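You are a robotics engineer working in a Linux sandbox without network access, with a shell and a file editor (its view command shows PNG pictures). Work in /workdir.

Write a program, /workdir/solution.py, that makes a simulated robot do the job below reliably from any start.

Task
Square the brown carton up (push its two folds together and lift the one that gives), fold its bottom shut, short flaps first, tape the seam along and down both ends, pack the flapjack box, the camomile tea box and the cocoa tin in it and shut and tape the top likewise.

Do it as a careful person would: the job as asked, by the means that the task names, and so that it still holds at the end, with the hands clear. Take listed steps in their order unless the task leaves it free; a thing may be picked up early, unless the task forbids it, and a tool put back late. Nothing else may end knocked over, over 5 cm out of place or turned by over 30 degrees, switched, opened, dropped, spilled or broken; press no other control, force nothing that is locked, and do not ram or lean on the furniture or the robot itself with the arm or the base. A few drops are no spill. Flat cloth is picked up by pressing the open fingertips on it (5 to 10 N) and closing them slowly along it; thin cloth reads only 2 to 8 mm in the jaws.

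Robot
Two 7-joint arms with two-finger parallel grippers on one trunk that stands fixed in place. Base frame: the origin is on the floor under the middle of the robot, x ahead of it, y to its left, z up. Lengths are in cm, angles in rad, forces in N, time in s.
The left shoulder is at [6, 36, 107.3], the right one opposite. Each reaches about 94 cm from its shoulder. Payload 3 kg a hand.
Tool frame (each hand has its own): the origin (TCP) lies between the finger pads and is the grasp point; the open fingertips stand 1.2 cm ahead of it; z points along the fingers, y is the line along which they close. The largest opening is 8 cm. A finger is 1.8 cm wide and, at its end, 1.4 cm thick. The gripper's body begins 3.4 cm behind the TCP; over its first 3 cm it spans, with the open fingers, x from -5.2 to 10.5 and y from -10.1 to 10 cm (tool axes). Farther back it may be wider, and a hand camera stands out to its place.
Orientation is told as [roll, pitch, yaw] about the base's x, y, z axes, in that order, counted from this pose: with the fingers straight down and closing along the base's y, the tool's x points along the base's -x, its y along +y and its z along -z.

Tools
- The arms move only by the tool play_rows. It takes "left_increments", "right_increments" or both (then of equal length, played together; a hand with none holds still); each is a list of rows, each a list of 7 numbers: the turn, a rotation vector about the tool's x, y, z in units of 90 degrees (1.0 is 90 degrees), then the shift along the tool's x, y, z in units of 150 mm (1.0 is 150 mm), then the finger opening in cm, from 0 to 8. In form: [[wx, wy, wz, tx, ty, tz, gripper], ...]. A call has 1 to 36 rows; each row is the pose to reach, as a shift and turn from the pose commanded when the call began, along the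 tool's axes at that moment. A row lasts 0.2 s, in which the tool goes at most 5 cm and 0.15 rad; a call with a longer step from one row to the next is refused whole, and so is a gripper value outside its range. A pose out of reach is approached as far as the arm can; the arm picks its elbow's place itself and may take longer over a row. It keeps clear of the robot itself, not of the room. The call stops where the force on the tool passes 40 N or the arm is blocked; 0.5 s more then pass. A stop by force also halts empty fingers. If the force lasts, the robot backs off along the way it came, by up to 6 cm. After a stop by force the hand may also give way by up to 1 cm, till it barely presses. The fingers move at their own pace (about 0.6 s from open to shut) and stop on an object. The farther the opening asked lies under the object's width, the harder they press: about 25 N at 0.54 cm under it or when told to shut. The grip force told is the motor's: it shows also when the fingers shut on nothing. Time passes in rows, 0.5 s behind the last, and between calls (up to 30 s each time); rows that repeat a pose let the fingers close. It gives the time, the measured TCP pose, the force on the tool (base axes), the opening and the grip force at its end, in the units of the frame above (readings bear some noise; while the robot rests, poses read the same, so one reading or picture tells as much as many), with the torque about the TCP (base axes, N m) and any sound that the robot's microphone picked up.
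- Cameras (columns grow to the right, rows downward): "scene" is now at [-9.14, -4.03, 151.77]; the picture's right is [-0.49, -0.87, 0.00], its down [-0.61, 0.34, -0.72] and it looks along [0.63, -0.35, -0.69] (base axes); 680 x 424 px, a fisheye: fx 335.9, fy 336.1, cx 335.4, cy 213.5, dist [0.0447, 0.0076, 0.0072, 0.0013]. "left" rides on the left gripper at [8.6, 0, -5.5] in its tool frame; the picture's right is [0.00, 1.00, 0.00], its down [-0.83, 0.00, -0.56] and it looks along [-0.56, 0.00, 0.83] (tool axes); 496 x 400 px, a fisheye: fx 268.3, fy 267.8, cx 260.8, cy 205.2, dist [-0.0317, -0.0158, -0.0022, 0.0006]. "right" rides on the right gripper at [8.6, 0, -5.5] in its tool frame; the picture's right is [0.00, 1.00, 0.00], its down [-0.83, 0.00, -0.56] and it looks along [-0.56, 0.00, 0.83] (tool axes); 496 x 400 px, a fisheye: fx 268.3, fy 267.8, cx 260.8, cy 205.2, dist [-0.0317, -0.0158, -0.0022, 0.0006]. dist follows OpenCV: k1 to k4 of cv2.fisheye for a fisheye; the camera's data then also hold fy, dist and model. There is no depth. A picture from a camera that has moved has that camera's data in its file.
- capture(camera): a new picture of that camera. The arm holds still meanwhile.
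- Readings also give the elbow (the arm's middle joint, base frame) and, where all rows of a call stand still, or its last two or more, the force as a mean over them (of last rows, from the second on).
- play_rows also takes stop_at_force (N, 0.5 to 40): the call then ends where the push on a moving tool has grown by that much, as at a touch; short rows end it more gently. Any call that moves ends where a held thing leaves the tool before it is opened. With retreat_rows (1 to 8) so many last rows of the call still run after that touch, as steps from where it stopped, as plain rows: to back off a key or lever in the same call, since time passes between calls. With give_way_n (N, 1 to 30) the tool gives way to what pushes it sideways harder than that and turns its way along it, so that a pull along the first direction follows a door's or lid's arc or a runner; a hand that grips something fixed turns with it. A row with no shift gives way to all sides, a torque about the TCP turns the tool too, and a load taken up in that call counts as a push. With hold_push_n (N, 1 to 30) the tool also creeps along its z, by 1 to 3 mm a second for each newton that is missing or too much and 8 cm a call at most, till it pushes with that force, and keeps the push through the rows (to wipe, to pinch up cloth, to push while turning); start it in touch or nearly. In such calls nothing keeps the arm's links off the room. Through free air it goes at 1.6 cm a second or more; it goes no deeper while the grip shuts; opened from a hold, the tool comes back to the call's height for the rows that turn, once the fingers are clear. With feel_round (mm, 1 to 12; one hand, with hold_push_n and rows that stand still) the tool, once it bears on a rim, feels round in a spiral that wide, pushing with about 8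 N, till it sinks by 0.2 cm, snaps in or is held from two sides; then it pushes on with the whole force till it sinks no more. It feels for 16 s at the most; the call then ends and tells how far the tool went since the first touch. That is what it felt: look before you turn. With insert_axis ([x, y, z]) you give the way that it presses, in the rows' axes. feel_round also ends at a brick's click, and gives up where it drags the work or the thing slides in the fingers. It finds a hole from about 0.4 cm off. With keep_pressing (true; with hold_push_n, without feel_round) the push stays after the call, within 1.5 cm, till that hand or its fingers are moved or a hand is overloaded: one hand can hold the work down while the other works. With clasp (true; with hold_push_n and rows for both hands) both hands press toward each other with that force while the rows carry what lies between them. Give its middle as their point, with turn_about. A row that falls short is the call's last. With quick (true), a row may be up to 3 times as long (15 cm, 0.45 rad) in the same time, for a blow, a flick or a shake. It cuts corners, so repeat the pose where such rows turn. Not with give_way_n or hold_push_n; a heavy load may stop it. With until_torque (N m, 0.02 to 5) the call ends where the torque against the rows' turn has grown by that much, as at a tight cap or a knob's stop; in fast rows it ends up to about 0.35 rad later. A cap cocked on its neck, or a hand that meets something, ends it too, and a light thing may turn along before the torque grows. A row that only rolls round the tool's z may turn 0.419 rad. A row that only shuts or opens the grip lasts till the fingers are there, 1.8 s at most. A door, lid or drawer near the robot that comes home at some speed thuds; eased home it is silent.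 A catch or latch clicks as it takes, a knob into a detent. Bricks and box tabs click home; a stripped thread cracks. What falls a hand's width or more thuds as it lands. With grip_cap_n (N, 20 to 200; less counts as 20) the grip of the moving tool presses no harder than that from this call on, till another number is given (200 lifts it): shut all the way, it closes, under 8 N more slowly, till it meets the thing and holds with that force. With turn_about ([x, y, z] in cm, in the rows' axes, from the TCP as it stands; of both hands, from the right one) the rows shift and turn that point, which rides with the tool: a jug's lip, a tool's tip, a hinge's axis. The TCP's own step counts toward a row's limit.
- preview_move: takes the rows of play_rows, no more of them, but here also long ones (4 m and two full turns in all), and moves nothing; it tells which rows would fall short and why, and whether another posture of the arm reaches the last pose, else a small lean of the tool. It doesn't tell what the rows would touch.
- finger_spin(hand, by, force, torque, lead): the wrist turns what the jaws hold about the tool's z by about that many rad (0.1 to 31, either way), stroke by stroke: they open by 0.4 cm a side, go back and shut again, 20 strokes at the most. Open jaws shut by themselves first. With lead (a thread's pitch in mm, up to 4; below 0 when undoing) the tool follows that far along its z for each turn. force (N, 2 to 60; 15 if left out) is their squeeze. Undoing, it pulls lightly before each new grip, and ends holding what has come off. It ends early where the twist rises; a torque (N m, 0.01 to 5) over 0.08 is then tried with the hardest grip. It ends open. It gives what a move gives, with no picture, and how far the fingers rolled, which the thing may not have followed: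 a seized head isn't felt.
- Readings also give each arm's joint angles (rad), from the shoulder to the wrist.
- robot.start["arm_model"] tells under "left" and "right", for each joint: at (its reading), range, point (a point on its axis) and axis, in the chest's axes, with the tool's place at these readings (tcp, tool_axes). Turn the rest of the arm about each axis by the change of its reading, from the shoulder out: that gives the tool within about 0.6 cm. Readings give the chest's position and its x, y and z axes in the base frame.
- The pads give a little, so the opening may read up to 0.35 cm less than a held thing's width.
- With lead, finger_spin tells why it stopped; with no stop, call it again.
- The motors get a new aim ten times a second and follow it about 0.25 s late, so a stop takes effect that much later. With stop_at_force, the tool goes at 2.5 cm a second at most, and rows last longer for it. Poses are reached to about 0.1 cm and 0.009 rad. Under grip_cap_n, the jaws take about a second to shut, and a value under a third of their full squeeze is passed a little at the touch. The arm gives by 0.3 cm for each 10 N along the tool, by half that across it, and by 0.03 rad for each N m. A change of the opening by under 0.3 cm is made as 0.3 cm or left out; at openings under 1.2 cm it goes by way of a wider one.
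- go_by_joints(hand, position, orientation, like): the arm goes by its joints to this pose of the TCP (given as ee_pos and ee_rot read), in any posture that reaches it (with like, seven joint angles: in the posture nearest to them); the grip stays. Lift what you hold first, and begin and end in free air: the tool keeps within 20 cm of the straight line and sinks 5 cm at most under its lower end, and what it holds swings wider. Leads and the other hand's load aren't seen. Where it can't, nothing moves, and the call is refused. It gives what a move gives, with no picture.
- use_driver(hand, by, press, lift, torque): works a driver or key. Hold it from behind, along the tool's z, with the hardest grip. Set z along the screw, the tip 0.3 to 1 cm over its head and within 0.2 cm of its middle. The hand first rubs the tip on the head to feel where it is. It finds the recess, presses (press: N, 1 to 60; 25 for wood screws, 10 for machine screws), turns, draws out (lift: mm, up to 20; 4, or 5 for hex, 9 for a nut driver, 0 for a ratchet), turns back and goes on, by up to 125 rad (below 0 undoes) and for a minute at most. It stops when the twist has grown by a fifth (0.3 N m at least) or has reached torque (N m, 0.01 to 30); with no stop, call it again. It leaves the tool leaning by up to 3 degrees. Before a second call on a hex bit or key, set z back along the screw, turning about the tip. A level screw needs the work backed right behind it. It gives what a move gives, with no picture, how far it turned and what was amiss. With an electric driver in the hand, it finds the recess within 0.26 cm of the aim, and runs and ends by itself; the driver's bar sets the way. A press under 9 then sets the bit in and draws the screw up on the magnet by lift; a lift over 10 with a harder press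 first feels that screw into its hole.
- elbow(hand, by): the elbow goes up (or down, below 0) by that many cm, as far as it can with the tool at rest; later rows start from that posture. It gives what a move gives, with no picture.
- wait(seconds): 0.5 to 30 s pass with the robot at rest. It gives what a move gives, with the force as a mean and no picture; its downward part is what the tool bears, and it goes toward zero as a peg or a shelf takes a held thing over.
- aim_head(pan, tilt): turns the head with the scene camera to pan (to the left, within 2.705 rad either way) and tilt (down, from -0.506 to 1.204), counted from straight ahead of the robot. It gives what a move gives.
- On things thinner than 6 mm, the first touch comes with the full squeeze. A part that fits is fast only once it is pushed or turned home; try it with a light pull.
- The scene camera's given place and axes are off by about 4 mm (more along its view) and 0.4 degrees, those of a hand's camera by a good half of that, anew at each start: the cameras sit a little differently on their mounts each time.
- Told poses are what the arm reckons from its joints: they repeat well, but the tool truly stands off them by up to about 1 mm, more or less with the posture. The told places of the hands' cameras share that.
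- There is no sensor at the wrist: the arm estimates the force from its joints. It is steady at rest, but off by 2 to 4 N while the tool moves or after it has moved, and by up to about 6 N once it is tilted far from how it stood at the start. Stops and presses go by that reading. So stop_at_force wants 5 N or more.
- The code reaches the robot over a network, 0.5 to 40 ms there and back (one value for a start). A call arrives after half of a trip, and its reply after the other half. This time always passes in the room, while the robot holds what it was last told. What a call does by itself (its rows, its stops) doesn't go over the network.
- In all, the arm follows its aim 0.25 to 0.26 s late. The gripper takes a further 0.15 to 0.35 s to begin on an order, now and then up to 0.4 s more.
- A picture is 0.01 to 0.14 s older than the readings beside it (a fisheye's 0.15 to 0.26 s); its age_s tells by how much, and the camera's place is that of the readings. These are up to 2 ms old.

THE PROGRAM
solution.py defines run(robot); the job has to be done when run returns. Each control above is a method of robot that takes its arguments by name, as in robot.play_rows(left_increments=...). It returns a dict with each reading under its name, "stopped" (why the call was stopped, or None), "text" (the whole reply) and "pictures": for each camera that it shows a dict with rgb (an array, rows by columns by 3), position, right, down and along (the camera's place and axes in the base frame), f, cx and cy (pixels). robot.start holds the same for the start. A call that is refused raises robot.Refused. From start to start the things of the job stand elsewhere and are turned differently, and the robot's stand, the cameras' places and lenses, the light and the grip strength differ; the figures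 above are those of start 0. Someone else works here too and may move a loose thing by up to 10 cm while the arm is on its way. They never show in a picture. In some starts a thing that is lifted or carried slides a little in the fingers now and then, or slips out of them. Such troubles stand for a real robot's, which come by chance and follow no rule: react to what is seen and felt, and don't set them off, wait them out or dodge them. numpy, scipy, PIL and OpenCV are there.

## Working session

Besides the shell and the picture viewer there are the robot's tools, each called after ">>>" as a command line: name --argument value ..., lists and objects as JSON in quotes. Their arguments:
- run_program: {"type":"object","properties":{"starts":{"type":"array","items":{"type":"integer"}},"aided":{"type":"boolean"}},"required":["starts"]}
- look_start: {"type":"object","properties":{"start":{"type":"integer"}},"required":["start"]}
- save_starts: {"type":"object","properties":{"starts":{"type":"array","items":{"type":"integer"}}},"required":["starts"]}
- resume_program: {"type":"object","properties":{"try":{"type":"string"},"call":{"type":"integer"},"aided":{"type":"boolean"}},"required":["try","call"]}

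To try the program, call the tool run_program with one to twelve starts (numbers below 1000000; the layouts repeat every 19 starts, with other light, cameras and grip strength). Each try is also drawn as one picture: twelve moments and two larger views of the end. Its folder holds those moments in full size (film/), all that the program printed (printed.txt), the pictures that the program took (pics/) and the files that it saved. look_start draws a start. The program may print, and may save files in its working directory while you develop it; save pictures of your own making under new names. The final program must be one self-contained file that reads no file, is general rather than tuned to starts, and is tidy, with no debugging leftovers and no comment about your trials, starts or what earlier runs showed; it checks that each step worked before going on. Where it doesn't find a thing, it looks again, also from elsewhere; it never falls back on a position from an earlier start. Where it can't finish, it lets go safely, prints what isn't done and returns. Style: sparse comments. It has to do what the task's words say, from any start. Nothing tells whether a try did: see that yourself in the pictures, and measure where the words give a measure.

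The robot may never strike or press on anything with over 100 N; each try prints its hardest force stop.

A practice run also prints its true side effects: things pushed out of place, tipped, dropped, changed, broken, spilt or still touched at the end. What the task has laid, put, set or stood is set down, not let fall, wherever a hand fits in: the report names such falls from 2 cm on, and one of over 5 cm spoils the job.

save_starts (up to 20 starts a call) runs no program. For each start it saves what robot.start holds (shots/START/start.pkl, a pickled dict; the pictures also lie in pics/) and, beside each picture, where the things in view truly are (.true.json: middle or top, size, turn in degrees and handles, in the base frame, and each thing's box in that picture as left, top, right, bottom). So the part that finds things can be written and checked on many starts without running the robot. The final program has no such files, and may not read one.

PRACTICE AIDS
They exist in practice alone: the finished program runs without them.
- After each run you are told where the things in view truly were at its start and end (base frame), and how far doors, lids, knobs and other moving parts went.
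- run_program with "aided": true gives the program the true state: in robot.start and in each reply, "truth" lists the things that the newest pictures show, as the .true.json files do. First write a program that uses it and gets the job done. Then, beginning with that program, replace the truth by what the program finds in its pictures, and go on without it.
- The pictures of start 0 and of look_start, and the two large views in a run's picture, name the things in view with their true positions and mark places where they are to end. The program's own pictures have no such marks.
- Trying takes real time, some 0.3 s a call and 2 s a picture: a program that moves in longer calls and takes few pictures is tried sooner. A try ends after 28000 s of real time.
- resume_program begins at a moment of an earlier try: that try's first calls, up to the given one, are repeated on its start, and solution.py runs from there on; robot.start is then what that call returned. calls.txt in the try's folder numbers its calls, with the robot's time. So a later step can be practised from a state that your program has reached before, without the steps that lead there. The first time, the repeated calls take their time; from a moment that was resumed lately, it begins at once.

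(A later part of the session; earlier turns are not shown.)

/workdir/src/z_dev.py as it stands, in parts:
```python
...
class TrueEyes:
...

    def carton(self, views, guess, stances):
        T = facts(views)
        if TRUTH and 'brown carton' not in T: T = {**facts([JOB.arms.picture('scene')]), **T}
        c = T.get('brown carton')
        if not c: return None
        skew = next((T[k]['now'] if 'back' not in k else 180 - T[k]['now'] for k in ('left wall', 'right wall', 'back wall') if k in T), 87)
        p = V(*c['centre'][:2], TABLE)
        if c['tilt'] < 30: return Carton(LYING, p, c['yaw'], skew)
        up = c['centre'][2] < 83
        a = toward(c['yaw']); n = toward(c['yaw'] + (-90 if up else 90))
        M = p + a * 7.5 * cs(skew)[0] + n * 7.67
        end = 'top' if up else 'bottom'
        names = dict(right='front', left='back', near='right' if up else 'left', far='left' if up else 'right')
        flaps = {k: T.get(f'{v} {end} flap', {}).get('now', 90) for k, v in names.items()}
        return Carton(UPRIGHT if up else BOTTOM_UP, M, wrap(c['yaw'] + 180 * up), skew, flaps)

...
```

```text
truly, parts that move: brown carton back bottom flap turns from 90 (shut) to 0 (open) degrees: 0 at the start, -4.5 to 90.3 on the way, 90 at the end; brown carton front bottom flap turns from 90 (shut) to 0 (open) degrees: 0 at the start, -1.4 to 90.3 on the way, 90 at the end; brown carton left bottom flap turns from 90 (shut) to 0 (open) degrees: 0 at the start, 0 to 111.9 on the way, 89.7 at the end; brown carton back wall turns from 90 (shut) to 0 (open) degrees: 178 at the start, 88.9 to 178 on the way, 92.6 at the end; brown carton left wall turns from 90 (shut) to 0 (open) degrees: 2 at the start, 2 to 91.1 on the way, 87.4 at the end; brown carton back top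 flap turns from 90 (shut) to 0 (open) degrees: 0 at the start, -110.9 to 90.3 on the way, 90.2 at the end; brown carton front top flap turns from 90 (shut) to 0 (open) degrees: 0 at the start, -115.1 to 90.3 on the way, 90.2 at the end; brown carton left top flap turns from 90 (shut) to 0 (open) degrees: 0 at the start, 0 to 110.4 on the way, 89.9 at the end
24 Trouble: the left hand missed its hold
150 Trouble: stopped in row 4 (left hand): the force on the tool passed its limit at 43 N (the
451 DONE 451

start 66: the program ran to its end; ended at 620 s after 303 calls; force stops 0; side effects: welcome gun on the floor; picture: runs/076_start66/film.png
truly, at the start (base frame, cm): brown carton middle [62.1, -14.0, 74.2], turned -63.0 degrees; flapjack box middle [66.4, 19.0, 76.1], turned -92.0 degrees; brown carton inside top [57.7, -16.2, 81.8], turned -63.0 degrees; camomile tea box middle [84.0, 7.3, 76.4], turned -19.0 degrees; cocoa tin middle [60.7, 6.6, 76.8], turned -69.0 degrees; brown carton left bottom flap middle [52.5, -14.9, 74.8], turned to 0.0 degrees (shut 90.0, open 0.0); brown carton front bottom flap middle [53.8, -18.2, 74.2], turned to 0.0 degrees (shut 90.0, open 0.0); brown carton back bottom flap middle [60.5, -31.6, 75.1], turned to 0.0 degrees (shut 90.0, open 0.0); brown carton left wall middle [60.5, -10.8, 74.8], turned to 2.0 degrees (shut 90.0, open 0.0); brown carton back wall middle [68.9, -27.3, 75.1], turned to 178.0 degrees (shut 90.0, open 0.0); brown carton left top flap middle [68.6, -6.8, 74.8], turned to 0.0 degrees (shut 90.0, open 0.0); brown carton front top flap middle [70.5, -9.7, 74.2], turned to 0.0 degrees (shut 90.0, open 0.0); brown carton back top flap middle [77.3, -23.1, 75.1], turned to 0.0 degrees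 (shut 90.0, open 0.0)
truly, at the end (base frame, cm): brown carton middle [50.0, 15.1, 87.1], turned -83.0 degrees; flapjack box middle [68.6, 34.1, 76.1], turned -63.0 degrees; brown carton inside top [57.6, 15.9, 92.1], turned -83.0 degrees; camomile tea box middle [75.7, 33.7, 76.4], turned -83.0 degrees; cocoa tin middle [56.0, 33.1, 76.8], turned -91.0 degrees; brown carton left bottom flap middle [56.6, 22.9, 92.3], turned to 89.7 degrees (shut 90.0, open 0.0); brown carton back bottom flap middle [61.5, 15.7, 92.7], turned to 90.0 degrees (shut 90.0, open 0.0); brown carton front bottom flap middle [53.8, 15.5, 92.7], turned to 90.0 degrees (shut 90.0, open 0.0); brown carton left wall middle [56.4, 26.7, 87.1], turned to 87.4 degrees (shut 90.0, open 0.0); brown carton right bottom flap middle [58.6, 8.3, 92.3], turned to 89.8 degrees (shut 90.0, open 0.0); brown carton back wall middle [65.3, 16.2, 87.1], turned to 92.6 degrees (shut 90.0, open 0.0); brown carton left top flap middle [56.4, 26.6, 78.2], turned to 1.3 degrees (shut 90.0, open 0.0); brown carton right wall middle [58.9, 4.5, 87.1], turned to 87.4 degrees (shut 90.0, open 0.0); brown carton back top flap middle [65.3, 16.2, 77.8], turned to 0.5 degrees (shut 90.0, open 0.0); brown carton front top flap middle [50.1, 15.1, 77.8], turned to 1.9 degrees (shut 90.0, open 0.0); brown carton right top flap middle [58.9, 4.5, 78.2], turned to 0.0 degrees (shut 90.0, open 0.0)
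truly, parts that move: brown carton left bottom flap turns from 90 (shut) to 0 (open) degrees: 0 at the start, 0 to 111.4 on the way, 89.7 at the end; brown carton front bottom flap turns from 90 (shut) to 0 (open) degrees: 0 at the start, -1.5 to 90.3 on the way, 90 at the end; brown carton back bottom flap turns from 90 (shut) to 0 (open) degrees: 0 at the start, -5.6 to 90.3 on the way, 90 at the end; brown carton left wall turns from 90 (shut) to 0 (open) degrees: 2 at the start, 2 to 92 on the way, 87.4 at the end; brown carton back wall turns from 90 (shut) to 0 (open) degrees: 178 at the start, 88 to 178 on the way, 92.6 at the end; brown carton left top flap turns from 90 (shut) to 0 (open) degrees: 0 at the start, 0 to 1.5 on the way, 1.3 at the end; brown carton front top flap turns from 90 (shut) to 0 (open) degrees: 0 at the start, -1.1 to 3.2 on the way, 1.9 at the end; brown carton back top flap turns from 90 (shut) to 0 (open) degrees: 0 at the start, -0.2 to 6.4 on the way, 0.5 at the end
34 Trouble: something is in the way of the left hand
211 Trouble: the roller missed the carton
257 Trouble: the roller missed the carton
272 Trouble: the tape gun is not to be seen
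282 Trouble: the tape gun is not to be seen
292 Trouble: the tape gun is not to be seen
301 Trouble: the tape gun is not to be seen
303 FAILED shut and tape the bottom

start 67: the program ran to its end; ended at 1296 s after 609 calls; force stops 5, the hardest at 55 N; side effects: none; picture: runs/076_start67/film.png
truly, at the start (base frame, cm): brown carton middle [65.6, -16.6, 74.2], turned -49.0 degrees; flapjack box middle [65.9, 16.4, 76.1], turned -119.0 degrees; brown carton inside top [61.9, -19.9, 81.8], turned -49.0 degrees; camomile tea box middle [84.3, 19.2, 76.4], turned 94.0 degrees; cocoa tin middle [54.3, 3.8, 76.8], turned -53.0 degrees; brown carton front bottom flap middle [58.5, -22.7, 74.2], turned to 0.0 degrees (shut 90.0, open 0.0); brown carton left bottom flap middle [56.5, -19.8, 74.8], turned to 0.0 degrees (shut 90.0, open 0.0); brown carton back bottom flap middle [68.3, -34.1, 75.1], turned to 0.0 degrees (shut 90.0, open 0.0); brown carton left wall middle [63.3, -14.0, 74.8], turned to 2.0 degrees (shut 90.0, open 0.0); brown carton back wall middle [75.4, -28.0, 75.1], turned to 178.0 degrees (shut 90.0, open 0.0); red tape gun middle [70.5, -53.4, 76.9], turned 2.0 degrees; brown carton left top flap middle [70.2, -8.1, 74.8], turned to 0.0 degrees (shut 90.0, open 0.0); brown carton front top flap middle [72.7, -10.5, 74.2], turned to 0.0 degrees (shut 90.0, open 0.0); brown carton back top flap middle [82.5, -21.8, 75.1], turned to 0.0 degrees (shut 90.0, open 0.0)
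truly, at the end (base frame, cm): brown carton middle [57.7, -8.7, 79.7], turned 143.0 degrees; brown carton right top flap middle [56.2, 2.1, 84.9], turned to 89.9 degrees (shut 90.0, open 0.0); brown carton back top flap middle [64.1, 0.9, 85.3], turned to 90.2 degrees (shut 90.0, open 0.0); brown carton right wall middle [53.0, 4.3, 79.7], turned to 87.4 degrees (shut 90.0, open 0.0); brown carton back wall middle [66.3, 4.0, 79.7], turned to 92.6 degrees (shut 90.0, open 0.0); red tape gun middle [70.5, -53.3, 76.9], turned 3.0 degrees; brown carton front top flap middle [60.0, -5.7, 85.3], turned to 90.2 degrees (shut 90.0, open 0.0); brown carton left top flap middle [67.8, -6.9, 84.9], turned to 89.9 degrees (shut 90.0, open 0.0)
truly, parts that move: brown carton front bottom flap turns from 90 (shut) to 0 (open) degrees: 0 at the start, -1.5 to 90.3 on the way, 90 at the end; brown carton left bottom flap turns from 90 (shut) to 0 (open) degrees: 0 at the start, 0 to 110.5 on the way, 89.7 at the end; brown carton back bottom flap turns from 90 (shut) to 0 (open) degrees: 0 at the start, -5.6 to 90.3 on the way, 90 at the end; brown carton left wall turns from 90 (shut) to 0 (open) degrees: 2 at the start, 2 to 91.3 on the way, 87.4 at the end; brown carton back wall turns from 90 (shut) to 0 (open) degrees: 178 at the start, 88.7 to 178 on the way, 92.6 at the end; brown carton left top flap turns from 90 (shut) to 0 (open) degrees: 0 at the start, 0 to 111.7 on the way, 89.9 at the end; brown carton front top flap turns from 90 (shut) to 0 (open) degrees: 0 at the start, -114 to 90.3 on the way, 90.2 at the end; brown carton back top flap turns from 90 (shut) to 0 (open) degrees: 0 at the start, -113.8 to 90.3 on the way, 90.2 at the end
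14 Trouble: a thing slipped out of the left hand
382 Trouble: a thing slipped out of the right hand
401 Trouble: stopped in row 3 (right hand): the force on the tool passed its limit at 50 N (th
415 Trouble: stopped in row 2 (right hand): the force on the tool passed its limit at 50 N (th
429 Trouble: stopped in row 8 (right hand): the force on the tool passed its limit at 40 N (th
443 Trouble: stopped in row 2 (right hand): the force on the tool passed its limit at 52 N (th
458 Trouble: stopped in row 2 (right hand): the force on the tool passed its limit at 55 N (th
463 Trouble: the tape gun cannot be held
609 DONE 609

start 68: the program ran to its end; ended at 1173 s after 545 calls; force stops 2, the hardest at 46 N; side effects: none; picture: runs/076_start68/film.png
truly, at the start (base frame, cm): brown carton middle [71.4, -21.0, 74.2], turned -87.0 degrees; flapjack box middle [63.8, 0.2, 76.1], turned 18.0 degrees; brown carton inside top [66.5, -21.3, 81.8], turned -87.0 degrees; camomile tea box middle [66.4, 20.3, 76.4], turned -8.0 degrees; cocoa tin middle [81.1, -2.2, 76.8], turned 77.0 degrees; brown carton back bottom flap middle [62.8, -36.4, 75.1], turned to 0.0 degrees (shut 90.0, open 0.0); brown carton front bottom flap middle [62.1, -21.5, 74.2], turned to 0.0 degrees (shut 90.0, open 0.0); brown carton left bottom flap middle [62.3, -17.9, 74.8], turned to 0.0 degrees (shut 90.0, open 0.0); brown carton back wall middle [72.1, -36.0, 75.1], turned to 178.0 degrees (shut 90.0, open 0.0); brown carton left wall middle [71.3, -17.5, 74.8], turned to 2.0 degrees (shut 90.0, open 0.0); brown carton back top flap middle [81.5, -35.5, 75.1], turned to 0.0 degrees (shut 90.0, open 0.0)
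truly, at the end (base frame, cm): brown carton middle [76.2, -23.2, 79.7], turned -139.0 degrees; flapjack box middle [71.2, -17.5, 81.2], turned 130.0 degrees; brown carton right top flap middle [65.3, -22.3, 85.0], turned to 88.5 degrees (shut 90.0, open 0.0); brown carton front top flap middle [74.5, -21.2, 88.1], turned to 44.0 degrees (shut 90.0, open 0.0); brown carton right wall middle [62.5, -24.9, 79.7], turned to 87.4 degrees (shut 90.0, open 0.0); brown carton back top flap middle [67.3, -13.9, 88.2], turned to 41.7 degrees (shut 90.0, open 0.0); red tape gun middle [67.1, -48.0, 76.9], turned -100.0 degrees; brown carton back wall middle [65.7, -12.0, 79.7], turned to 92.6 degrees (shut 90.0, open 0.0); brown carton left top flap middle [76.6, -12.9, 85.0], turned to 88.6 degrees (shut 90.0, open 0.0)
truly, parts that move: brown carton back bottom flap turns from 90 (shut) to 0 (open) degrees: 0 at the start, -5.1 to 90.3 on the way, 90 at the end; brown carton front bottom flap turns from 90 (shut) to 0 (open) degrees: 0 at the start, -1.4 to 90.3 on the way, 90 at the end; brown carton left bottom flap turns from 90 (shut) to 0 (open) degrees: 0 at the start, 0 to 111.9 on the way, 89.7 at the end; brown carton back wall turns from 90 (shut) to 0 (open) degrees: 178 at the start, 89.4 to 178 on the way, 92.6 at the end; brown carton left wall turns from 90 (shut) to 0 (open) degrees: 2 at the start, 2 to 90.6 on the way, 87.4 at the end; brown carton back top flap turns from 90 (shut) to 0 (open) degrees: 0 at the start, -114.7 to 90.3 on the way, 41.7 at the end; brown carton left top flap turns from 90 (shut) to 0 (open) degrees: 0 at the start, 0 to 112.7 on the way, 88.6 at the end; brown carton front top flap turns from 90 (shut) to 0 (open) degrees: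 0 at the start, -113.8 to 90.3 on the way, 44 at the end
214 Trouble: a thing slipped out of the right hand
454 Trouble: stopped in row 8 (right hand): the force on the tool passed its limit at 40 N (th
503 Trouble: TrueEyes.carton() takes 4 positional arguments but 5 were given
513 Trouble: TrueEyes.carton() takes 4 positional arguments but 5 were given
523 Trouble: TrueEyes.carton() takes 4 positional arguments but 5 were given
533 Trouble: TrueEyes.carton() takes 4 positional arguments but 5 were given
543 Trouble: TrueEyes.carton() takes 4 positional arguments but 5 were given
545 FAILED shut and tape the top

start 69: the program ran to its end; ended at 969 s after 433 calls; force stops 0; side effects: none; picture: runs/076_start69/film.png
truly, at the start (base frame, cm): brown carton middle [70.3, -23.4, 74.2], turned -65.0 degrees; flapjack box middle [79.1, 17.5, 76.1], turned 79.0 degrees; brown carton inside top [65.8, -25.5, 81.8], turned -65.0 degrees; camomile tea box middle [83.0, -2.9, 76.4], turned 4.0 degrees; cocoa tin middle [60.0, 7.1, 76.8], turned 84.0 degrees; brown carton front bottom flap middle [61.8, -27.4, 74.2], turned to 0.0 degrees (shut 90.0, open 0.0); brown carton left bottom flap middle [60.7, -24.1, 74.8], turned to 0.0 degrees (shut 90.0, open 0.0); brown carton back bottom flap middle [68.2, -41.0, 75.1], turned to 0.0 degrees (shut 90.0, open 0.0); brown carton left wall middle [68.8, -20.3, 74.8], turned to 2.0 degrees (shut 90.0, open 0.0); brown carton back wall middle [76.6, -37.0, 75.1], turned to 178.0 degrees (shut 90.0, open 0.0); brown carton left top flap middle [76.9, -16.4, 74.8], turned to 0.0 degrees (shut 90.0, open 0.0); brown carton front top flap middle [78.8, -19.5, 74.2], turned to 0.0 degrees (shut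 90.0, open 0.0); brown carton back top flap middle [85.1, -33.0, 75.1], turned to 0.0 degrees (shut 90.0, open 0.0); red tape gun middle [78.8, -55.7, 76.9], turned -2.0 degrees
truly, at the end (base frame, cm): brown carton middle [59.1, -9.4, 79.7], turned 151.0 degrees; brown carton right top flap middle [56.2, 1.1, 84.9], turned to 89.9 degrees (shut 90.0, open 0.0); brown carton back top flap middle [64.2, 0.9, 85.3], turned to 90.2 degrees (shut 90.0, open 0.0); brown carton right wall middle [52.8, 2.8, 79.7], turned to 88.0 degrees (shut 90.0, open 0.0); brown carton back wall middle [66.1, 4.3, 79.7], turned to 92.0 degrees (shut 90.0, open 0.0); brown carton front top flap middle [60.9, -6.1, 85.3], turned to 90.2 degrees (shut 90.0, open 0.0); brown carton left top flap middle [69.0, -6.2, 84.9], turned to 89.9 degrees (shut 90.0, open 0.0); red tape gun middle [78.7, -55.8, 76.9], turned -1.0 degrees
truly, parts that move: brown carton front bottom flap turns from 90 (shut) to 0 (open) degrees: 0 at the start, -1.4 to 90.3 on the way, 90 at the end; brown carton left bottom flap turns from 90 (shut) to 0 (open) degrees: 0 at the start, 0 to 110.4 on the way, 89.7 at the end; brown carton back bottom flap turns from 90 (shut) to 0 (open) degrees: 0 at the start, -5.5 to 90.3 on the way, 90 at the end; brown carton left wall turns from 90 (shut) to 0 (open) degrees: 2 at the start, 2 to 90.7 on the way, 88 at the end; brown carton back wall turns from 90 (shut) to 0 (open) degrees: 178 at the start, 89.3 to 178 on the way, 92 at the end; brown carton left top flap turns from 90 (shut) to 0 (open) degrees: 0 at the start, 0 to 112.4 on the way, 89.9 at the end; brown carton front top flap turns from 90 (shut) to 0 (open) degrees: 0 at the start, -113.8 to 90.3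 on the way, 90.2 at the end; brown carton back top flap turns from 90 (shut) to 0 (open) degrees: 0 at the start, -111.8 to 90.3 on the way, 90.2 at the end
433 DONE 433

start 70: the program ran to its end; ended at 1267 s after 596 calls; force stops 0; side effects: none; picture: runs/076_start70/film.png
truly, at the start (base frame, cm): brown carton middle [69.9, -29.0, 74.2], turned -114.0 degrees; flapjack box middle [72.1, 4.7, 76.1], turned 23.0 degrees; brown carton inside top [65.4, -27.0, 81.8], turned -114.0 degrees; camomile tea box middle [86.3, -1.0, 76.4], turned 114.0 degrees; cocoa tin middle [59.4, -2.5, 76.8], turned 23.0 degrees; brown carton back bottom flap middle [55.3, -38.9, 75.1], turned to 0.0 degrees (shut 90.0, open 0.0); brown carton right bottom flap middle [54.2, -42.3, 74.4], turned to -0.0 degrees (shut 90.0, open 0.0); brown carton back wall middle [63.9, -42.7, 75.1], turned to 178.0 degrees (shut 90.0, open 0.0); brown carton front bottom flap middle [61.3, -25.2, 74.2], turned to 0.0 degrees (shut 90.0, open 0.0); brown carton left bottom flap middle [63.1, -22.2, 74.8], turned to 0.0 degrees (shut 90.0, open 0.0); brown carton left wall middle [71.3, -25.8, 74.8], turned to 2.0 degrees (shut 90.0, open 0.0); brown carton back top flap middle [72.5, -46.5, 75.1], turned to 0.0 degrees (shut 90.0, open 0.0); brown carton front top flap middle [78.5, -32.8, 74.2], turned to 0.0 degrees (shut 90.0, open 0.0); brown carton left top flap middle [79.6, -29.4, 74.8], turned to 0.0 degrees (shut 90.0, open 0.0)
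truly, at the end (base frame, cm): brown carton middle [59.5, -10.1, 79.7], turned 148.0 degrees; brown carton right top flap middle [57.0, 0.6, 84.9], turned to 89.9 degrees (shut 90.0, open 0.0); brown carton back top flap middle [65.0, 0.0, 85.3], turned to 90.2 degrees (shut 90.0, open 0.0); brown carton right wall middle [53.7, 2.4, 79.7], turned to 87.4 degrees (shut 90.0, open 0.0); brown carton back wall middle [67.0, 3.3, 79.7], turned to 92.6 degrees (shut 90.0, open 0.0); brown carton front top flap middle [61.5, -6.9, 85.3], turned to 90.2 degrees (shut 90.0, open 0.0); brown carton left top flap middle [69.4, -7.4, 84.9], turned to 89.9 degrees (shut 90.0, open 0.0)
truly, parts that move: brown carton back bottom flap turns from 90 (shut) to 0 (open) degrees: 0 at the start, -5.3 to 90.3 on the way, 90.1 at the end; brown carton right bottom flap turns from 90 (shut) to 0 (open) degrees: -0 at the start, -0 to 110.5 on the way, 89.8 at the end; brown carton back wall turns from 90 (shut) to 0 (open) degrees: 178 at the start, 89 to 178 on the way, 92.6 at the end; brown carton front bottom flap turns from 90 (shut) to 0 (open) degrees: 0 at the start, -1.4 to 90.3 on the way, 90 at the end; brown carton left bottom flap turns from 90 (shut) to 0 (open) degrees: 0 at the start, 0 to 112.1 on the way, 89.7 at the end; brown carton left wall turns from 90 (shut) to 0 (open) degrees: 2 at the start, 2 to 91 on the way, 87.4 at the end; brown carton back top flap turns from 90 (shut) to 0 (open) degrees: 0 at the start, -114.4 to 90.3 on the way, 90.2 at the end; brown carton front top flap turns from 90 (shut) to 0 (open) degrees: 0 at the start, -115 to 90.3 on the way, 90.2 at the end
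209 Trouble: the roller missed the carton
362 Trouble: a thing slipped out of the left hand
398 Trouble: a thing slipped out of the left hand
596 DONE 596

start 71: the program ran to its end; ended at 655 s after 306 calls; force stops 2, the hardest at 57 N; side effects: none; picture: runs/076_start71/film.png
truly, at the start (base frame, cm): brown carton middle [58.9, -23.8, 74.2], turned -91.0 degrees; flapjack box middle [71.9, 21.9, 76.1], turned 86.0 degrees; brown carton inside top [54.0, -23.7, 81.8], turned -91.0 degrees; camomile tea box middle [74.1, 4.0, 76.4], turned -5.0 degrees; cocoa tin middle [60.5, -6.9, 76.8], turned -68.0 degrees; brown carton back bottom flap middle [49.2, -38.6, 75.1], turned to 0.0 degrees (shut 90.0, open 0.0); brown carton back wall middle [58.6, -38.8, 75.1], turned to 178.0 degrees (shut 90.0, open 0.0); brown carton back top flap middle [68.0, -39.0, 75.1], turned to 0.0 degrees (shut 90.0, open 0.0); brown carton front bottom flap middle [49.5, -23.6, 74.2], turned to 0.0 degrees (shut 90.0, open 0.0); brown carton left bottom flap middle [50.0, -20.1, 74.8], turned to 0.0 degrees (shut 90.0, open 0.0); brown carton left wall middle [59.0, -20.3, 74.8], turned to 2.0 degrees (shut 90.0, open 0.0); brown carton front top flap middle [68.3, -24.0, 74.2], turned to 0.0 degrees (shut 90.0, open 0.0); brown carton left top flap middle [68.0, -20.5, 74.8], turned to 0.0 degrees (shut 90.0, open 0.0)
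truly, at the end (base frame, cm): brown carton middle [60.3, -7.6, 87.1], turned -33.0 degrees; flapjack box middle [75.1, 32.8, 76.1], turned 92.0 degrees; brown carton inside top [64.5, -1.1, 92.1], turned -33.0 degrees; camomile tea box middle [65.5, 32.8, 76.4], turned -90.0 degrees; cocoa tin middle [56.3, 32.5, 76.8], turned -67.0 degrees; brown carton front bottom flap middle [62.4, -4.4, 92.7], turned to 90.3 degrees (shut 90.0, open 0.0); brown carton left bottom flap middle [58.5, 2.6, 92.3], turned to 90.0 degrees (shut 90.0, open 0.0); brown carton back bottom flap middle [67.1, 1.8, 92.7], turned to 90.2 degrees (shut 90.0, open 0.0); brown carton left wall middle [55.4, 4.8, 87.1], turned to 87.4 degrees (shut 90.0, open 0.0); brown carton back wall middle [69.2, 5.0, 87.1], turned to 92.6 degrees (shut 90.0, open 0.0); brown carton front top flap middle [60.2, -7.6, 77.8], turned to -1.3 degrees (shut 90.0, open 0.0); brown carton left top flap middle [55.4, 4.8, 78.2], turned to -0.0 degrees (shut 90.0, open 0.0); brown carton back top flap middle [69.2, 4.9, 77.8], turned to 1.6 degrees (shut 90.0, open 0.0)
truly, parts that move: brown carton back bottom flap turns from 90 (shut) to 0 (open) degrees: 0 at the start, -6.2 to 90.3 on the way, 90.2 at the end; brown carton back wall turns from 90 (shut) to 0 (open) degrees: 178 at the start, 89.1 to 178 on the way, 92.6 at the end; brown carton back top flap turns from 90 (shut) to 0 (open) degrees: 0 at the start, -0.3 to 4.5 on the way, 1.6 at the end; brown carton front bottom flap turns from 90 (shut) to 0 (open) degrees: 0 at the start, -1.4 to 90.3 on the way, 90.3 at the end; brown carton left bottom flap turns from 90 (shut) to 0 (open) degrees: 0 at the start, 0 to 110.1 on the way, 90 at the end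; brown carton left wall turns from 90 (shut) to 0 (open) degrees: 2 at the start, 2 to 90.9 on the way, 87.4 at the end; brown carton front top flap turns from 90 (shut) to 0 (open) degrees: 0 at the start, -4 to 14.4 on the way, -1.3 at the end; brown carton left top flap turns from 90 (shut) to 0 (open) degrees: 0 at the start, 0 to 0 on the way, -0 at the end
172 Trouble: a thing slipped out of the right hand
256 Trouble: stopped in row 3 (right hand): the force on the tool passed its limit at 42 N (th
267 Trouble: stopped in row 2 (right hand): the force on the tool passed its limit at 57 N (th
277 Trouble: the right hand fell short
286 Trouble: the right hand fell short
295 Trouble: the right hand fell short
304 Trouble: the right hand fell short
306 FAILED open its top

start 72: the program ran to its end; ended at 954 s after 434 calls; force stops 0; side effects: none; picture: runs/076_start72/film.png
truly, at the start (base frame, cm): brown carton middle [66.1, -29.8, 74.2], turned -98.0 degrees; flapjack box middle [69.5, -5.8, 76.1], turned 68.0 degrees; brown carton inside top [61.2, -29.1, 81.8], turned -98.0 degrees; camomile tea box middle [83.6, 8.1, 76.4], turned 13.0 degrees; cocoa tin middle [71.1, 6.5, 76.8], turned -6.0 degrees; brown carton back bottom flap middle [54.7, -43.3, 75.1], turned to 0.0 degrees (shut 90.0, open 0.0); brown carton back wall middle [64.0, -44.6, 75.1], turned to 178.0 degrees (shut 90.0, open 0.0); brown carton front bottom flap middle [56.8, -28.5, 74.2], turned to 0.0 degrees (shut 90.0, open 0.0); brown carton left bottom flap middle [57.7, -25.0, 74.8], turned to 0.0 degrees (shut 90.0, open 0.0); brown carton back top flap middle [73.3, -45.9, 75.1], turned to 0.0 degrees (shut 90.0, open 0.0); brown carton left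 wall middle [66.6, -26.3, 74.8], turned to 2.0 degrees (shut 90.0, open 0.0); brown carton front top flap middle [75.4, -31.1, 74.2], turned to 0.0 degrees (shut 90.0, open 0.0)
truly, at the end (base frame, cm): brown carton middle [58.7, -8.9, 79.7], turned 147.0 degrees; brown carton right top flap middle [56.5, 1.8, 84.9], turned to 89.9 degrees (shut 90.0, open 0.0); brown carton back top flap middle [64.4, 1.1, 85.3], turned to 90.2 degrees (shut 90.0, open 0.0); brown carton right wall middle [53.2, 3.8, 79.7], turned to 87.4 degrees (shut 90.0, open 0.0); brown carton back wall middle [66.5, 4.3, 79.7], turned to 92.6 degrees (shut 90.0, open 0.0); brown carton front top flap middle [60.7, -5.7, 85.3], turned to 90.2 degrees (shut 90.0, open 0.0); brown carton left top flap middle [68.7, -6.5, 84.9], turned to 89.9 degrees (shut 90.0, open 0.0)
truly, parts that move: brown carton back bottom flap turns from 90 (shut) to 0 (open) degrees: 0 at the start, -5 to 90.3 on the way, 90 at the end; brown carton back wall turns from 90 (shut) to 0 (open) degrees: 178 at the start, 89.1 to 178 on the way, 92.6 at the end; brown carton front bottom flap turns from 90 (shut) to 0 (open) degrees: 0 at the start, -1.4 to 90.3 on the way, 90 at the end; brown carton left bottom flap turns from 90 (shut) to 0 (open) degrees: 0 at the start, 0 to 111.8 on the way, 89.7 at the end; brown carton back top flap turns from 90 (shut) to 0 (open) degrees: 0 at the start, -113.3 to 90.3 on the way, 90.2 at the end; brown carton left wall turns from 90 (shut) to 0 (open) degrees: 2 at the start, 2 to 90.9 on the way, 87.4 at the end; brown carton front top flap turns from 90 (shut) to 0 (open) degrees: 0 at the start, -115.6 to 90.3 on the way, 90.2 at the end; brown carton left top flap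 turns from 90 (shut) to 0 (open) degrees: 0 at the start, 0 to 111.4 on the way, 89.9 at the end
434 DONE 434

start 73: the program ran to its end; ended at 617 s after 286 calls; force stops 3, the hardest at 63 N; side effects: none; picture: runs/076_start73/film.png
truly, at the start (base frame, cm): brown carton middle [69.0, -30.2, 74.2], turned -85.0 degrees; flapjack box middle [69.4, -3.5, 76.1], turned 75.0 degrees; brown carton inside top [64.0, -30.7, 81.8], turned -85.0 degrees; camomile tea box middle [69.4, 13.3, 76.4], turned -134.0 degrees; cocoa tin middle [53.3, -3.2, 76.8], turned 31.0 degrees; brown carton back bottom flap middle [61.0, -46.0, 75.1], turned to 0.0 degrees (shut 90.0, open 0.0); brown carton front bottom flap middle [59.6, -31.1, 74.2], turned to 0.0 degrees (shut 90.0, open 0.0); brown carton left bottom flap middle [59.7, -27.6, 74.8], turned to 0.0 degrees (shut 90.0, open 0.0); brown carton back wall middle [70.4, -45.1, 75.1], turned to 178.0 degrees (shut 90.0, open 0.0); brown carton left wall middle [68.6, -26.7, 74.8], turned to 2.0 degrees (shut 90.0, open 0.0); brown carton back top flap middle [79.7, -44.3, 75.1], turned to 0.0 degrees (shut 90.0, open 0.0); brown carton front top flap middle [78.3, -29.3, 74.2], turned to 0.0 degrees (shut 90.0, open 0.0); brown carton left top flap middle [77.6, -25.9, 74.8], turned to 0.0 degrees (shut 90.0, open 0.0); red tape gun middle [77.6, -66.9, 76.9], turned 28.0 degrees
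truly, at the end (base frame, cm): brown carton middle [61.3, -7.1, 87.1], turned -35.0 degrees; flapjack box middle [75.2, 30.8, 76.1], turned 90.0 degrees; brown carton inside top [65.6, -0.7, 92.1], turned -35.0 degrees; camomile tea box middle [65.6, 30.7, 76.4], turned -89.0 degrees; cocoa tin middle [56.2, 30.6, 76.8], turned 31.0 degrees; brown carton front bottom flap middle [63.5, -3.9, 92.7], turned to 90.3 degrees (shut 90.0, open 0.0); brown carton left bottom flap middle [59.7, 3.2, 92.3], turned to 89.9 degrees (shut 90.0, open 0.0); brown carton back bottom flap middle [68.3, 2.1, 92.7], turned to 90.2 degrees (shut 90.0, open 0.0); brown carton left wall middle [56.7, 5.5, 87.1], turned to 88.0 degrees (shut 90.0, open 0.0); brown carton back wall middle [70.4, 5.3, 87.1], turned to 92.0 degrees (shut 90.0, open 0.0); brown carton front top flap middle [61.2, -7.1, 77.8], turned to -1.0 degrees (shut 90.0, open 0.0); brown carton left top flap middle [56.7, 5.5, 78.2], turned to -0.0 degrees (shut 90.0, open 0.0); brown carton back top flap middle [70.4, 5.2, 77.8], turned to 1.9 degrees (shut 90.0, open 0.0)
truly, parts that move: brown carton back bottom flap turns from 90 (shut) to 0 (open) degrees: 0 at the start, -6 to 90.3 on the way, 90.2 at the end; brown carton front bottom flap turns from 90 (shut) to 0 (open) degrees: 0 at the start, -1.6 to 90.3 on the way, 90.3 at the end; brown carton left bottom flap turns from 90 (shut) to 0 (open) degrees: 0 at the start, 0 to 110.9 on the way, 89.9 at the end; brown carton back wall turns from 90 (shut) to 0 (open) degrees: 178 at the start, 88.6 to 178 on the way, 92 at the end; brown carton left wall turns from 90 (shut) to 0 (open) degrees: 2 at the start, 2 to 91.4 on the way, 88 at the end; brown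 carton back top flap turns from 90 (shut) to 0 (open) degrees: 0 at the start, -0.5 to 5.1 on the way, 1.9 at the end; brown carton front top flap turns from 90 (shut) to 0 (open) degrees: 0 at the start, -4.7 to 3.6 on the way, -1 at the end; brown carton left top flap turns from 90 (shut) to 0 (open) degrees: 0 at the start, 0 to 0 on the way, -0 at the end
231 Trouble: the right hand fell short
241 Trouble: the right hand fell short
251 Trouble: stopped in row 3 (right hand): the force on the tool passed its limit at 63 N (th
262 Trouble: stopped in row 2 (right hand): the force on the tool passed its limit at 56 N (th
273 Trouble: the right hand fell short
283 Trouble: stopped in row 3 (right hand): the force on the tool passed its limit at 44 N (th
286 FAILED open its top
```

```bash
cd /workdir && cp dev/final_074.py solution.py
sed -i 's/def carton(self, views, guess, stances):/def carton(self, views, guess, stances, spread=1):/' src/z_dev.py
for s in 71 73; do echo "#### $s"; sed -n '/== 4 turn/,$p' runs/076_start$s/log.txt | cut -c1-230 | head -14; done
```

```text
#### 71
== 4 turn the carton over 244
  248 carton 1.10 upright (63.3,-3.4) -33.6 sk93 r36 l0 f4 n3  | true bottom up (63.4,-3.5) -33.0 sk87 r90 l90 n90 f90 7s
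== 5 open its top 248
  252 carton 1.09 upright (63.3,-3.4) -33.1 sk93 r2 l2 f4 n6  | true bottom up (63.4,-3.5) -33.0 sk87 r90 l90 n90 f90 3s
  STOP 255 stopped in row 3 (right hand): the force on the tool passed its limit at 42 N (the readings are from after the
  at 255 Trouble ['attempt:1657', 'spread_flaps:1535', 'bring_to_place:1143', 'mv:1803', 'move:207', 'play:188', 'require:25'] [-1.8  1.6 -1.7] [-0.5 -1.   6.6] 8.0 3.97 [ 56.   26.1 110. ] [59.7 -9.2 94. ]
Trouble: stopped in row 3 (right hand): the force on the tool passed its limit at 42 N (the readings are from after the stop); the commanded pose is now the measured one
  263 carton 1.11 upright (63.9,-2.7) -33.3 sk92 r36 l-2 f4 n2  | true bottom up (64.0,-2.5) -33.0 sk87 r90 l90 n90 f90 3s
  STOP 266 stopped in row 2 (right hand): the force on the tool passed its limit at 57 N (the readings are from after the
  at 266 Trouble ['attempt:1657', 'spread_flaps:1535', 'bring_to_place:1143', 'mv:1803', 'move:207', 'play:188', 'require:25'] [-1.   1.6 -2.2] [ 1.4 -0.7  9.3] 8.0 3.89 [ 56.   26.  110.1] [63.3 -3.8 95.4]
Trouble: stopped in row 2 (right hand): the force on the tool passed its limit at 57 N (the readings are from after the stop); the commanded pose is now the measured one
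  274 carton 1.09 upright (64.8,-1.5) -33.3 sk93 r38 l-2 f4 n2  | true bottom up (64.8,-1.4) -33.0 sk87 r90 l90 n90 f90 3s
  SHORT 276 ['right h, approached as far as the arm can: row 22 (row 22: the arm is stretched; short by 1.0 cm and 0.122 rad)']
  at 276 Trouble ['attempt:1657', 'spread_flaps:1535', 'bring_to_place:1142', 'go:841', 'travel:239', 'play:194', 'require:25'] [-1.2  1.4 -1.4] [ 1.4 -0.6 -0.8] 8.0 4.0 [ 56.  26. 110.] [ 64.3  -3.5 106.1]
#### 73
== 4 turn the carton over 220
  224 carton 1.10 upright (63.8,-4.1) -34.3 sk92 r64 l0 f4 n-2  | true bottom up (63.6,-3.9) -33.0 sk88 r90 l90 n90 f90 6s
== 5 open its top 224
  228 carton 1.10 upright (63.8,-4.1) -34.0 sk93 r64 l0 f4 n0  | true bottom up (63.6,-3.9) -33.0 sk88 r90 l90 n90 f90 3s
  SHORT 230 ['right h, approached as far as the arm can: row 21 (row 21: the arm would meet the other arm; short by 0.7 cm and 0.105 rad)']
  at 230 Trouble ['attempt:1657', 'spread_flaps:1535', 'bring_to_place:1142', 'go:841', 'travel:239', 'play:194', 'require:25'] [-0.6  0.9  0.5] [3.7 1.6 1.2] 7.99 3.99 [ 56.   26.  110.1] [ 65.5  -6.5 106.5]
Trouble: the right hand fell short
  238 carton 1.09 upright (63.8,-4.0) -34.3 sk93 r63 l0 f4 n0  | true bottom up (63.6,-3.9) -33.0 sk88 r90 l90 n90 f90 3s
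  SHORT 240 ['right h, approached as far as the arm can: row 22 (row 22: the arm would meet the other arm; short by 1.0 cm and 0.14 rad)']
  at 240 Trouble ['attempt:1657', 'spread_flaps:1535', 'bring_to_place:1142', 'go:841', 'travel:239', 'play:194', 'require:25'] [-0.7  1.  -0.2] [ 3.2 -0.7  0.9] 7.99 3.99 [ 56.   26.1 110. ] [ 65.4  -6.  106.5]
Trouble: the right hand fell short
  247 carton 1.09 upright (63.9,-4.2) -33.8 sk92 r34 l2 f4 n0  | true bottom up (63.6,-3.9) -33.0 sk88 r90 l90 n90 f90 3s
  STOP 250 stopped in row 3 (right hand): the force on the tool passed its limit at 63 N (the readings are from after the
  at 250 Trouble ['attempt:1657', 'spread_flaps:1535', 'bring_to_place:1143', 'mv:1803', 'move:207', 'play:188', 'require:25'] [-0.5  1.1  0.5] [ 1.2  0.9 12.2] 7.99 3.93 [ 56.  26. 110.] [63.1 -5.6 95.4]
```

```bash
cd /workdir && echo "### 53"; sed -n '/== 3 shut/,$p' runs/076_start53/log.txt | cut -c1-250 | head -16; echo "### 66"; sed -n '/== 3 shut/,$p' runs/076_start66/log.txt | cut -c1-220 | head -70
```

```text
### 53
== 3 shut and tape the bottom 94
  98 carton 1.13 bottom up (66.4,-9.9) -89.1 sk83 r0 l4 f58 n6  | true bottom up (66.3,-10.0) -90.0 sk86 r0 l-2 n0 f56 4s
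    grip right 0.31 41.1
  109 carton 1.15 bottom up (62.2,-3.0) -29.4 sk88 r2 l-2 f52 n4  | true bottom up (62.3,-3.2) -28.0 sk84 r0 l-4 n0 f50 4s
  117 carton 1.11 bottom up (62.3,-2.4) -33.7 sk92 r4 l2 f93 n4  | true bottom up (62.5,-2.8) -31.0 sk87 r0 l-1 n0 f95 4s
  127 carton 1.13 bottom up (62.4,-2.3) -33.5 sk92 r0 l-2 f56 n93  | true bottom up (62.5,-2.5) -32.0 sk87 r-1 l-1 n96 f54 4s
    grip right 0.31 41.0
  138 carton 1.12 bottom up (62.2,-3.0) -28.9 sk91 r0 l2 f57 n88  | true bottom up (62.4,-3.3) -28.0 sk87 r-0 l-1 n85 f54 3s
  STOP 147 stopped in row 5 (right hand): the force on the tool passed its limit at 44 N (the readings are from after the
  at 147 Trouble ['attempt:1657', '<lambda>:1666', 'seal:1490', 'hold_shut:1469', 'fold_long_flaps:1236', 'mv:1803', 'move:207', 'play:188'] [0.6 1.6 0.5] [ 1.4 -1.3 10.7] 7.97 0.96 [ 64.6   9.6 106.3] [ 67.8  -8.3 100.5]
Trouble: stopped in row 5 (right hand): the force on the tool passed its limit at 44 N (the readings are from after the stop); the commanded pose is now the measured one
  155 carton 1.05 bottom up (65.0,0.1) -26.9 sk91 r16 l-2 f72 n93  | true bottom up (65.3,-0.1) -26.0 sk87 r12 l-1 n96 f66 4s
    grip right 0.31 40.5
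  166 carton 1.09 bottom up (62.3,-3.1) -29.3 sk92 r15 l2 f70 n93  | true bottom up (62.4,-3.2) -28.0 sk87 r12 l-1 n96 f67 3s
  173 carton -0.76 None  | true upright (81.3,0.3) -78.0 sk87 r90 l90 n90 f90 3s
  at 176 TypeError ['attempt:1657', '<lambda>:1666', 'seal:1490', 'hold_shut:1467', 'fold_short_flaps:1197', 'bend_out:1191', 'see_carton:869', 'search:861'] [ 1.5  1.5 -0.2] [-2.2 -0.4  0.6] 7.97 8.0 [ 58.  12. 113.] [ 69.  -21.8 108.5]
### 66
== 3 shut and tape the bottom 99
  103 carton 1.20 bottom up (66.7,-9.4) -88.9 sk82 r0 l0 f51 n9  | true bottom up (66.3,-9.5) -90.0 sk85 r0 l-2 n0 f49 4s
    grip right 0.32 36.1
  114 carton 1.20 bottom up (62.4,-3.0) -29.5 sk87 r0 l0 f52 n4  | true bottom up (62.2,-3.0) -28.0 sk83 r-0 l-4 n0 f48 4s
  122 carton 1.18 bottom up (62.8,-2.8) -33.1 sk91 r2 l-2 f93 n2  | true bottom up (62.4,-2.6) -31.0 sk87 r-0 l-1 n0 f94 4s
  132 carton 1.20 bottom up (63.0,-2.4) -35.6 sk90 r0 l2 f58 n92  | true bottom up (62.7,-2.2) -34.0 sk87 r-1 l-1 n90 f55 3s
    grip right 0.32 36.2
  143 carton 1.22 bottom up (62.3,-3.0) -29.5 sk90 r2 l2 f58 n76  | true bottom up (61.9,-2.8) -28.0 sk87 r-0 l-1 n73 f55 3s
  163 carton 1.18 bottom up (63.6,-2.7) -36.2 sk89 r93 l93 f92 n81  | true bottom up (63.4,-2.9) -35.0 sk88 r90 l90 n90 f90 
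  168 gun 1.24 (77.3,-55.7) 1.8   | true (77.1,-55.2) 1.0  
    grip right 2.18 35.6
  179 gun 1.11 (65.7,-43.8) -99.3   | true (66.4,-43.9) -100.0  
    grip right 2.18 36.4
    14.0,-5.0,-70 d-0.05,-0.07 F2,-6 T-0.38 w2.18 L23 
    feel 12.31 gives 0.36
    12.4,-5.0,-70 d0.30,0.05 F8,-6 T-0.61 w2.18 L27 
    12.4,-3.5,-74 d0.30,-0.04 F7,-6 T-0.55 w2.18 L28 r
    12.4,-2.0,-78 d0.31,-0.13 F7,-6 T-0.59 w2.18 L28 
    12.4,-0.1,-82 d0.32,-0.07 F11,-8 T-0.41 w2.18 L28 r
    11.5,1.1,0 d-0.11,0.11 F-0,-6 T0.03 w2.18 L27 
    10.9,2.0,2 d-0.09,0.10 F1,-5 T0.02 w2.18 L27 
    feel 0.91 gives 0.18
    feel 0.56 gives 0.15
    feel 0.21 gives 0.27
    3.0,0.2,2 d1.57,0.35 F10,2 T-1.83 w2.98 L26 rr
    -4.0,0.2,2 d1.03,-0.03 F7,-6 T-1.07 w2.32 L19 
    -10.5,0.2,2 d0.86,-0.05 F6,-5 T-0.96 w2.92 L20 
    -12.3,0.3,2 d0.42,-0.13 F2,-5 T-0.37 w2.48 L20 
    -13.9,-1.1,82 d-0.07,-0.25 F-0,-5 T0.28 w2.18 L18 S
  at 210 Trouble ['attempt:1657', '<lambda>:1666', 'seal:1491', 'run_tape:1457', 'feel:1427', 'require:25'] [-0.9 -2.  18.4] [ 0.1  1.5 -6.9] 4.0 2.18 [67.5  2.6 93.4] [40.8 14.1 97.9]
Trouble: the roller missed the carton
  223 carton 1.01 bottom up (58.2,15.3) -84.8 sk90 r93 l93 f92 n93  | true bottom up (58.0,15.3) -85.0 sk87 r89 l90 n90 f90 4s
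  223 untaped 1.01 23  
  226 untaped 1.01 23  
  229 untaped 1.01 23  
  234 carton 1.12 bottom up (58.3,15.8) -85.3 sk84 r93 l93 f92 n90  | true bottom up (58.2,15.3) -85.0 sk87 r90 l90 n90 f90 
  239 gun 1.17 (65.2,-45.1) -99.8   | true (65.7,-45.3) -100.0  
    grip right 2.18 36.0
    14.0,-5.0,-70 d0.46,-0.51 F9,-6 T-0.78 w2.28 L26 
    feel 14.05 gives 0.38
    14.1,-5.0,-70 d0.28,-0.01 F9,-5 T-0.78 w2.28 L26 
    14.1,-3.5,-74 d0.41,-0.04 F11,-7 T-0.88 w2.28 L26 
    14.1,-2.0,-78 d0.52,0.03 F11,-7 T-0.96 w2.28 L26 
    14.1,-0.1,-82 d0.56,0.13 F12,-7 T-0.68 w2.28 L27 
    13.3,1.1,0 d-0.01,0.38 F-0,-4 T0.12 w2.18 L27 
    12.7,2.0,2 d0.00,0.44 F2,-6 T0.02 w2.18 L27 
  at 256 Trouble ['attempt:1657', '<lambda>:1666', 'seal:1491', 'run_tape:1441', 'feel:1427', 'require:25'] [-0.1  4.2 26.7] [-0.5 -2.7 -6.2] 2.52 2.18 [57.6 22.9 93.3] [ 59.6   0.2 110.6]
Trouble: the roller missed the carton
  SHORT 259 ['right h, approached as far as the arm can: row 3 (row 3: joint 2, 5 at its end (1 is at the shoulder); short by 1.0 cm and 0.035 rad)']
  STOP 263 stopped in row 3 (right hand): the held thing left the tool; the commanded pose is now the measured one
  268 gun -0.28 None  | true None 
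  271 gun 0.07 None  | true None 
  at 271 Trouble ['attempt:1657', '<lambda>:1666', 'seal:1486', 'bring_gun:1347', 'see_gun:1262', 'search:864'] [ 0.8 -0.4  2.1] [ 0.   0.3 -0.1] 4.0 8.0 [57.8 23.9 96.7] [ 72.1 -24.2 109.9]
Trouble: the tape gun is not to be seen
  278 gun -0.23 None  | true None 
  281 gun 0.05 None  | true None 
  at 281 Trouble ['attempt:1657', '<lambda>:1666', 'seal:1486', 'bring_gun:1347', 'see_gun:1262', 'search:864'] [0.8 0.6 1.9] [-1.2  0.  -1.9] 5.5 8.0 [ 57.6  25.1 101.2] [ 72.1 -24.  110. ]
Trouble: the tape gun is not to be seen
  288 gun -0.23 None  | true None 
  291 gun 0.07 None  | true None 
  at 291 Trouble ['attempt:1657', '<lambda>:1666', 'seal:1486', 'bring_gun:1347', 'see_gun:1262', 'search:864'] [ 0.7 -0.7  2.4] [-1.8 -0.4 -1.8] 7.0 8.0 [ 57.5  26.4 105.7] [ 72.1 -24.1 109.9]
Trouble: the tape gun is not to be seen
  297 gun -0.23 None  | true None 
  300 gun 0.04 None  | true None 
  at 300 Trouble ['attempt:1657', '<lambda>:1666', 'seal:1486', 'bring_gun:1347', 'see_gun:1262', 'search:864'] [0.3 0.4 2.3] [-2.3  1.4 -2.4] 8.0 8.0 [ 57.5  26.4 105.7] [ 72.  -24.  109.9]
Trouble: the tape gun is not to be seen
FAILED shut and tape the bottom
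```

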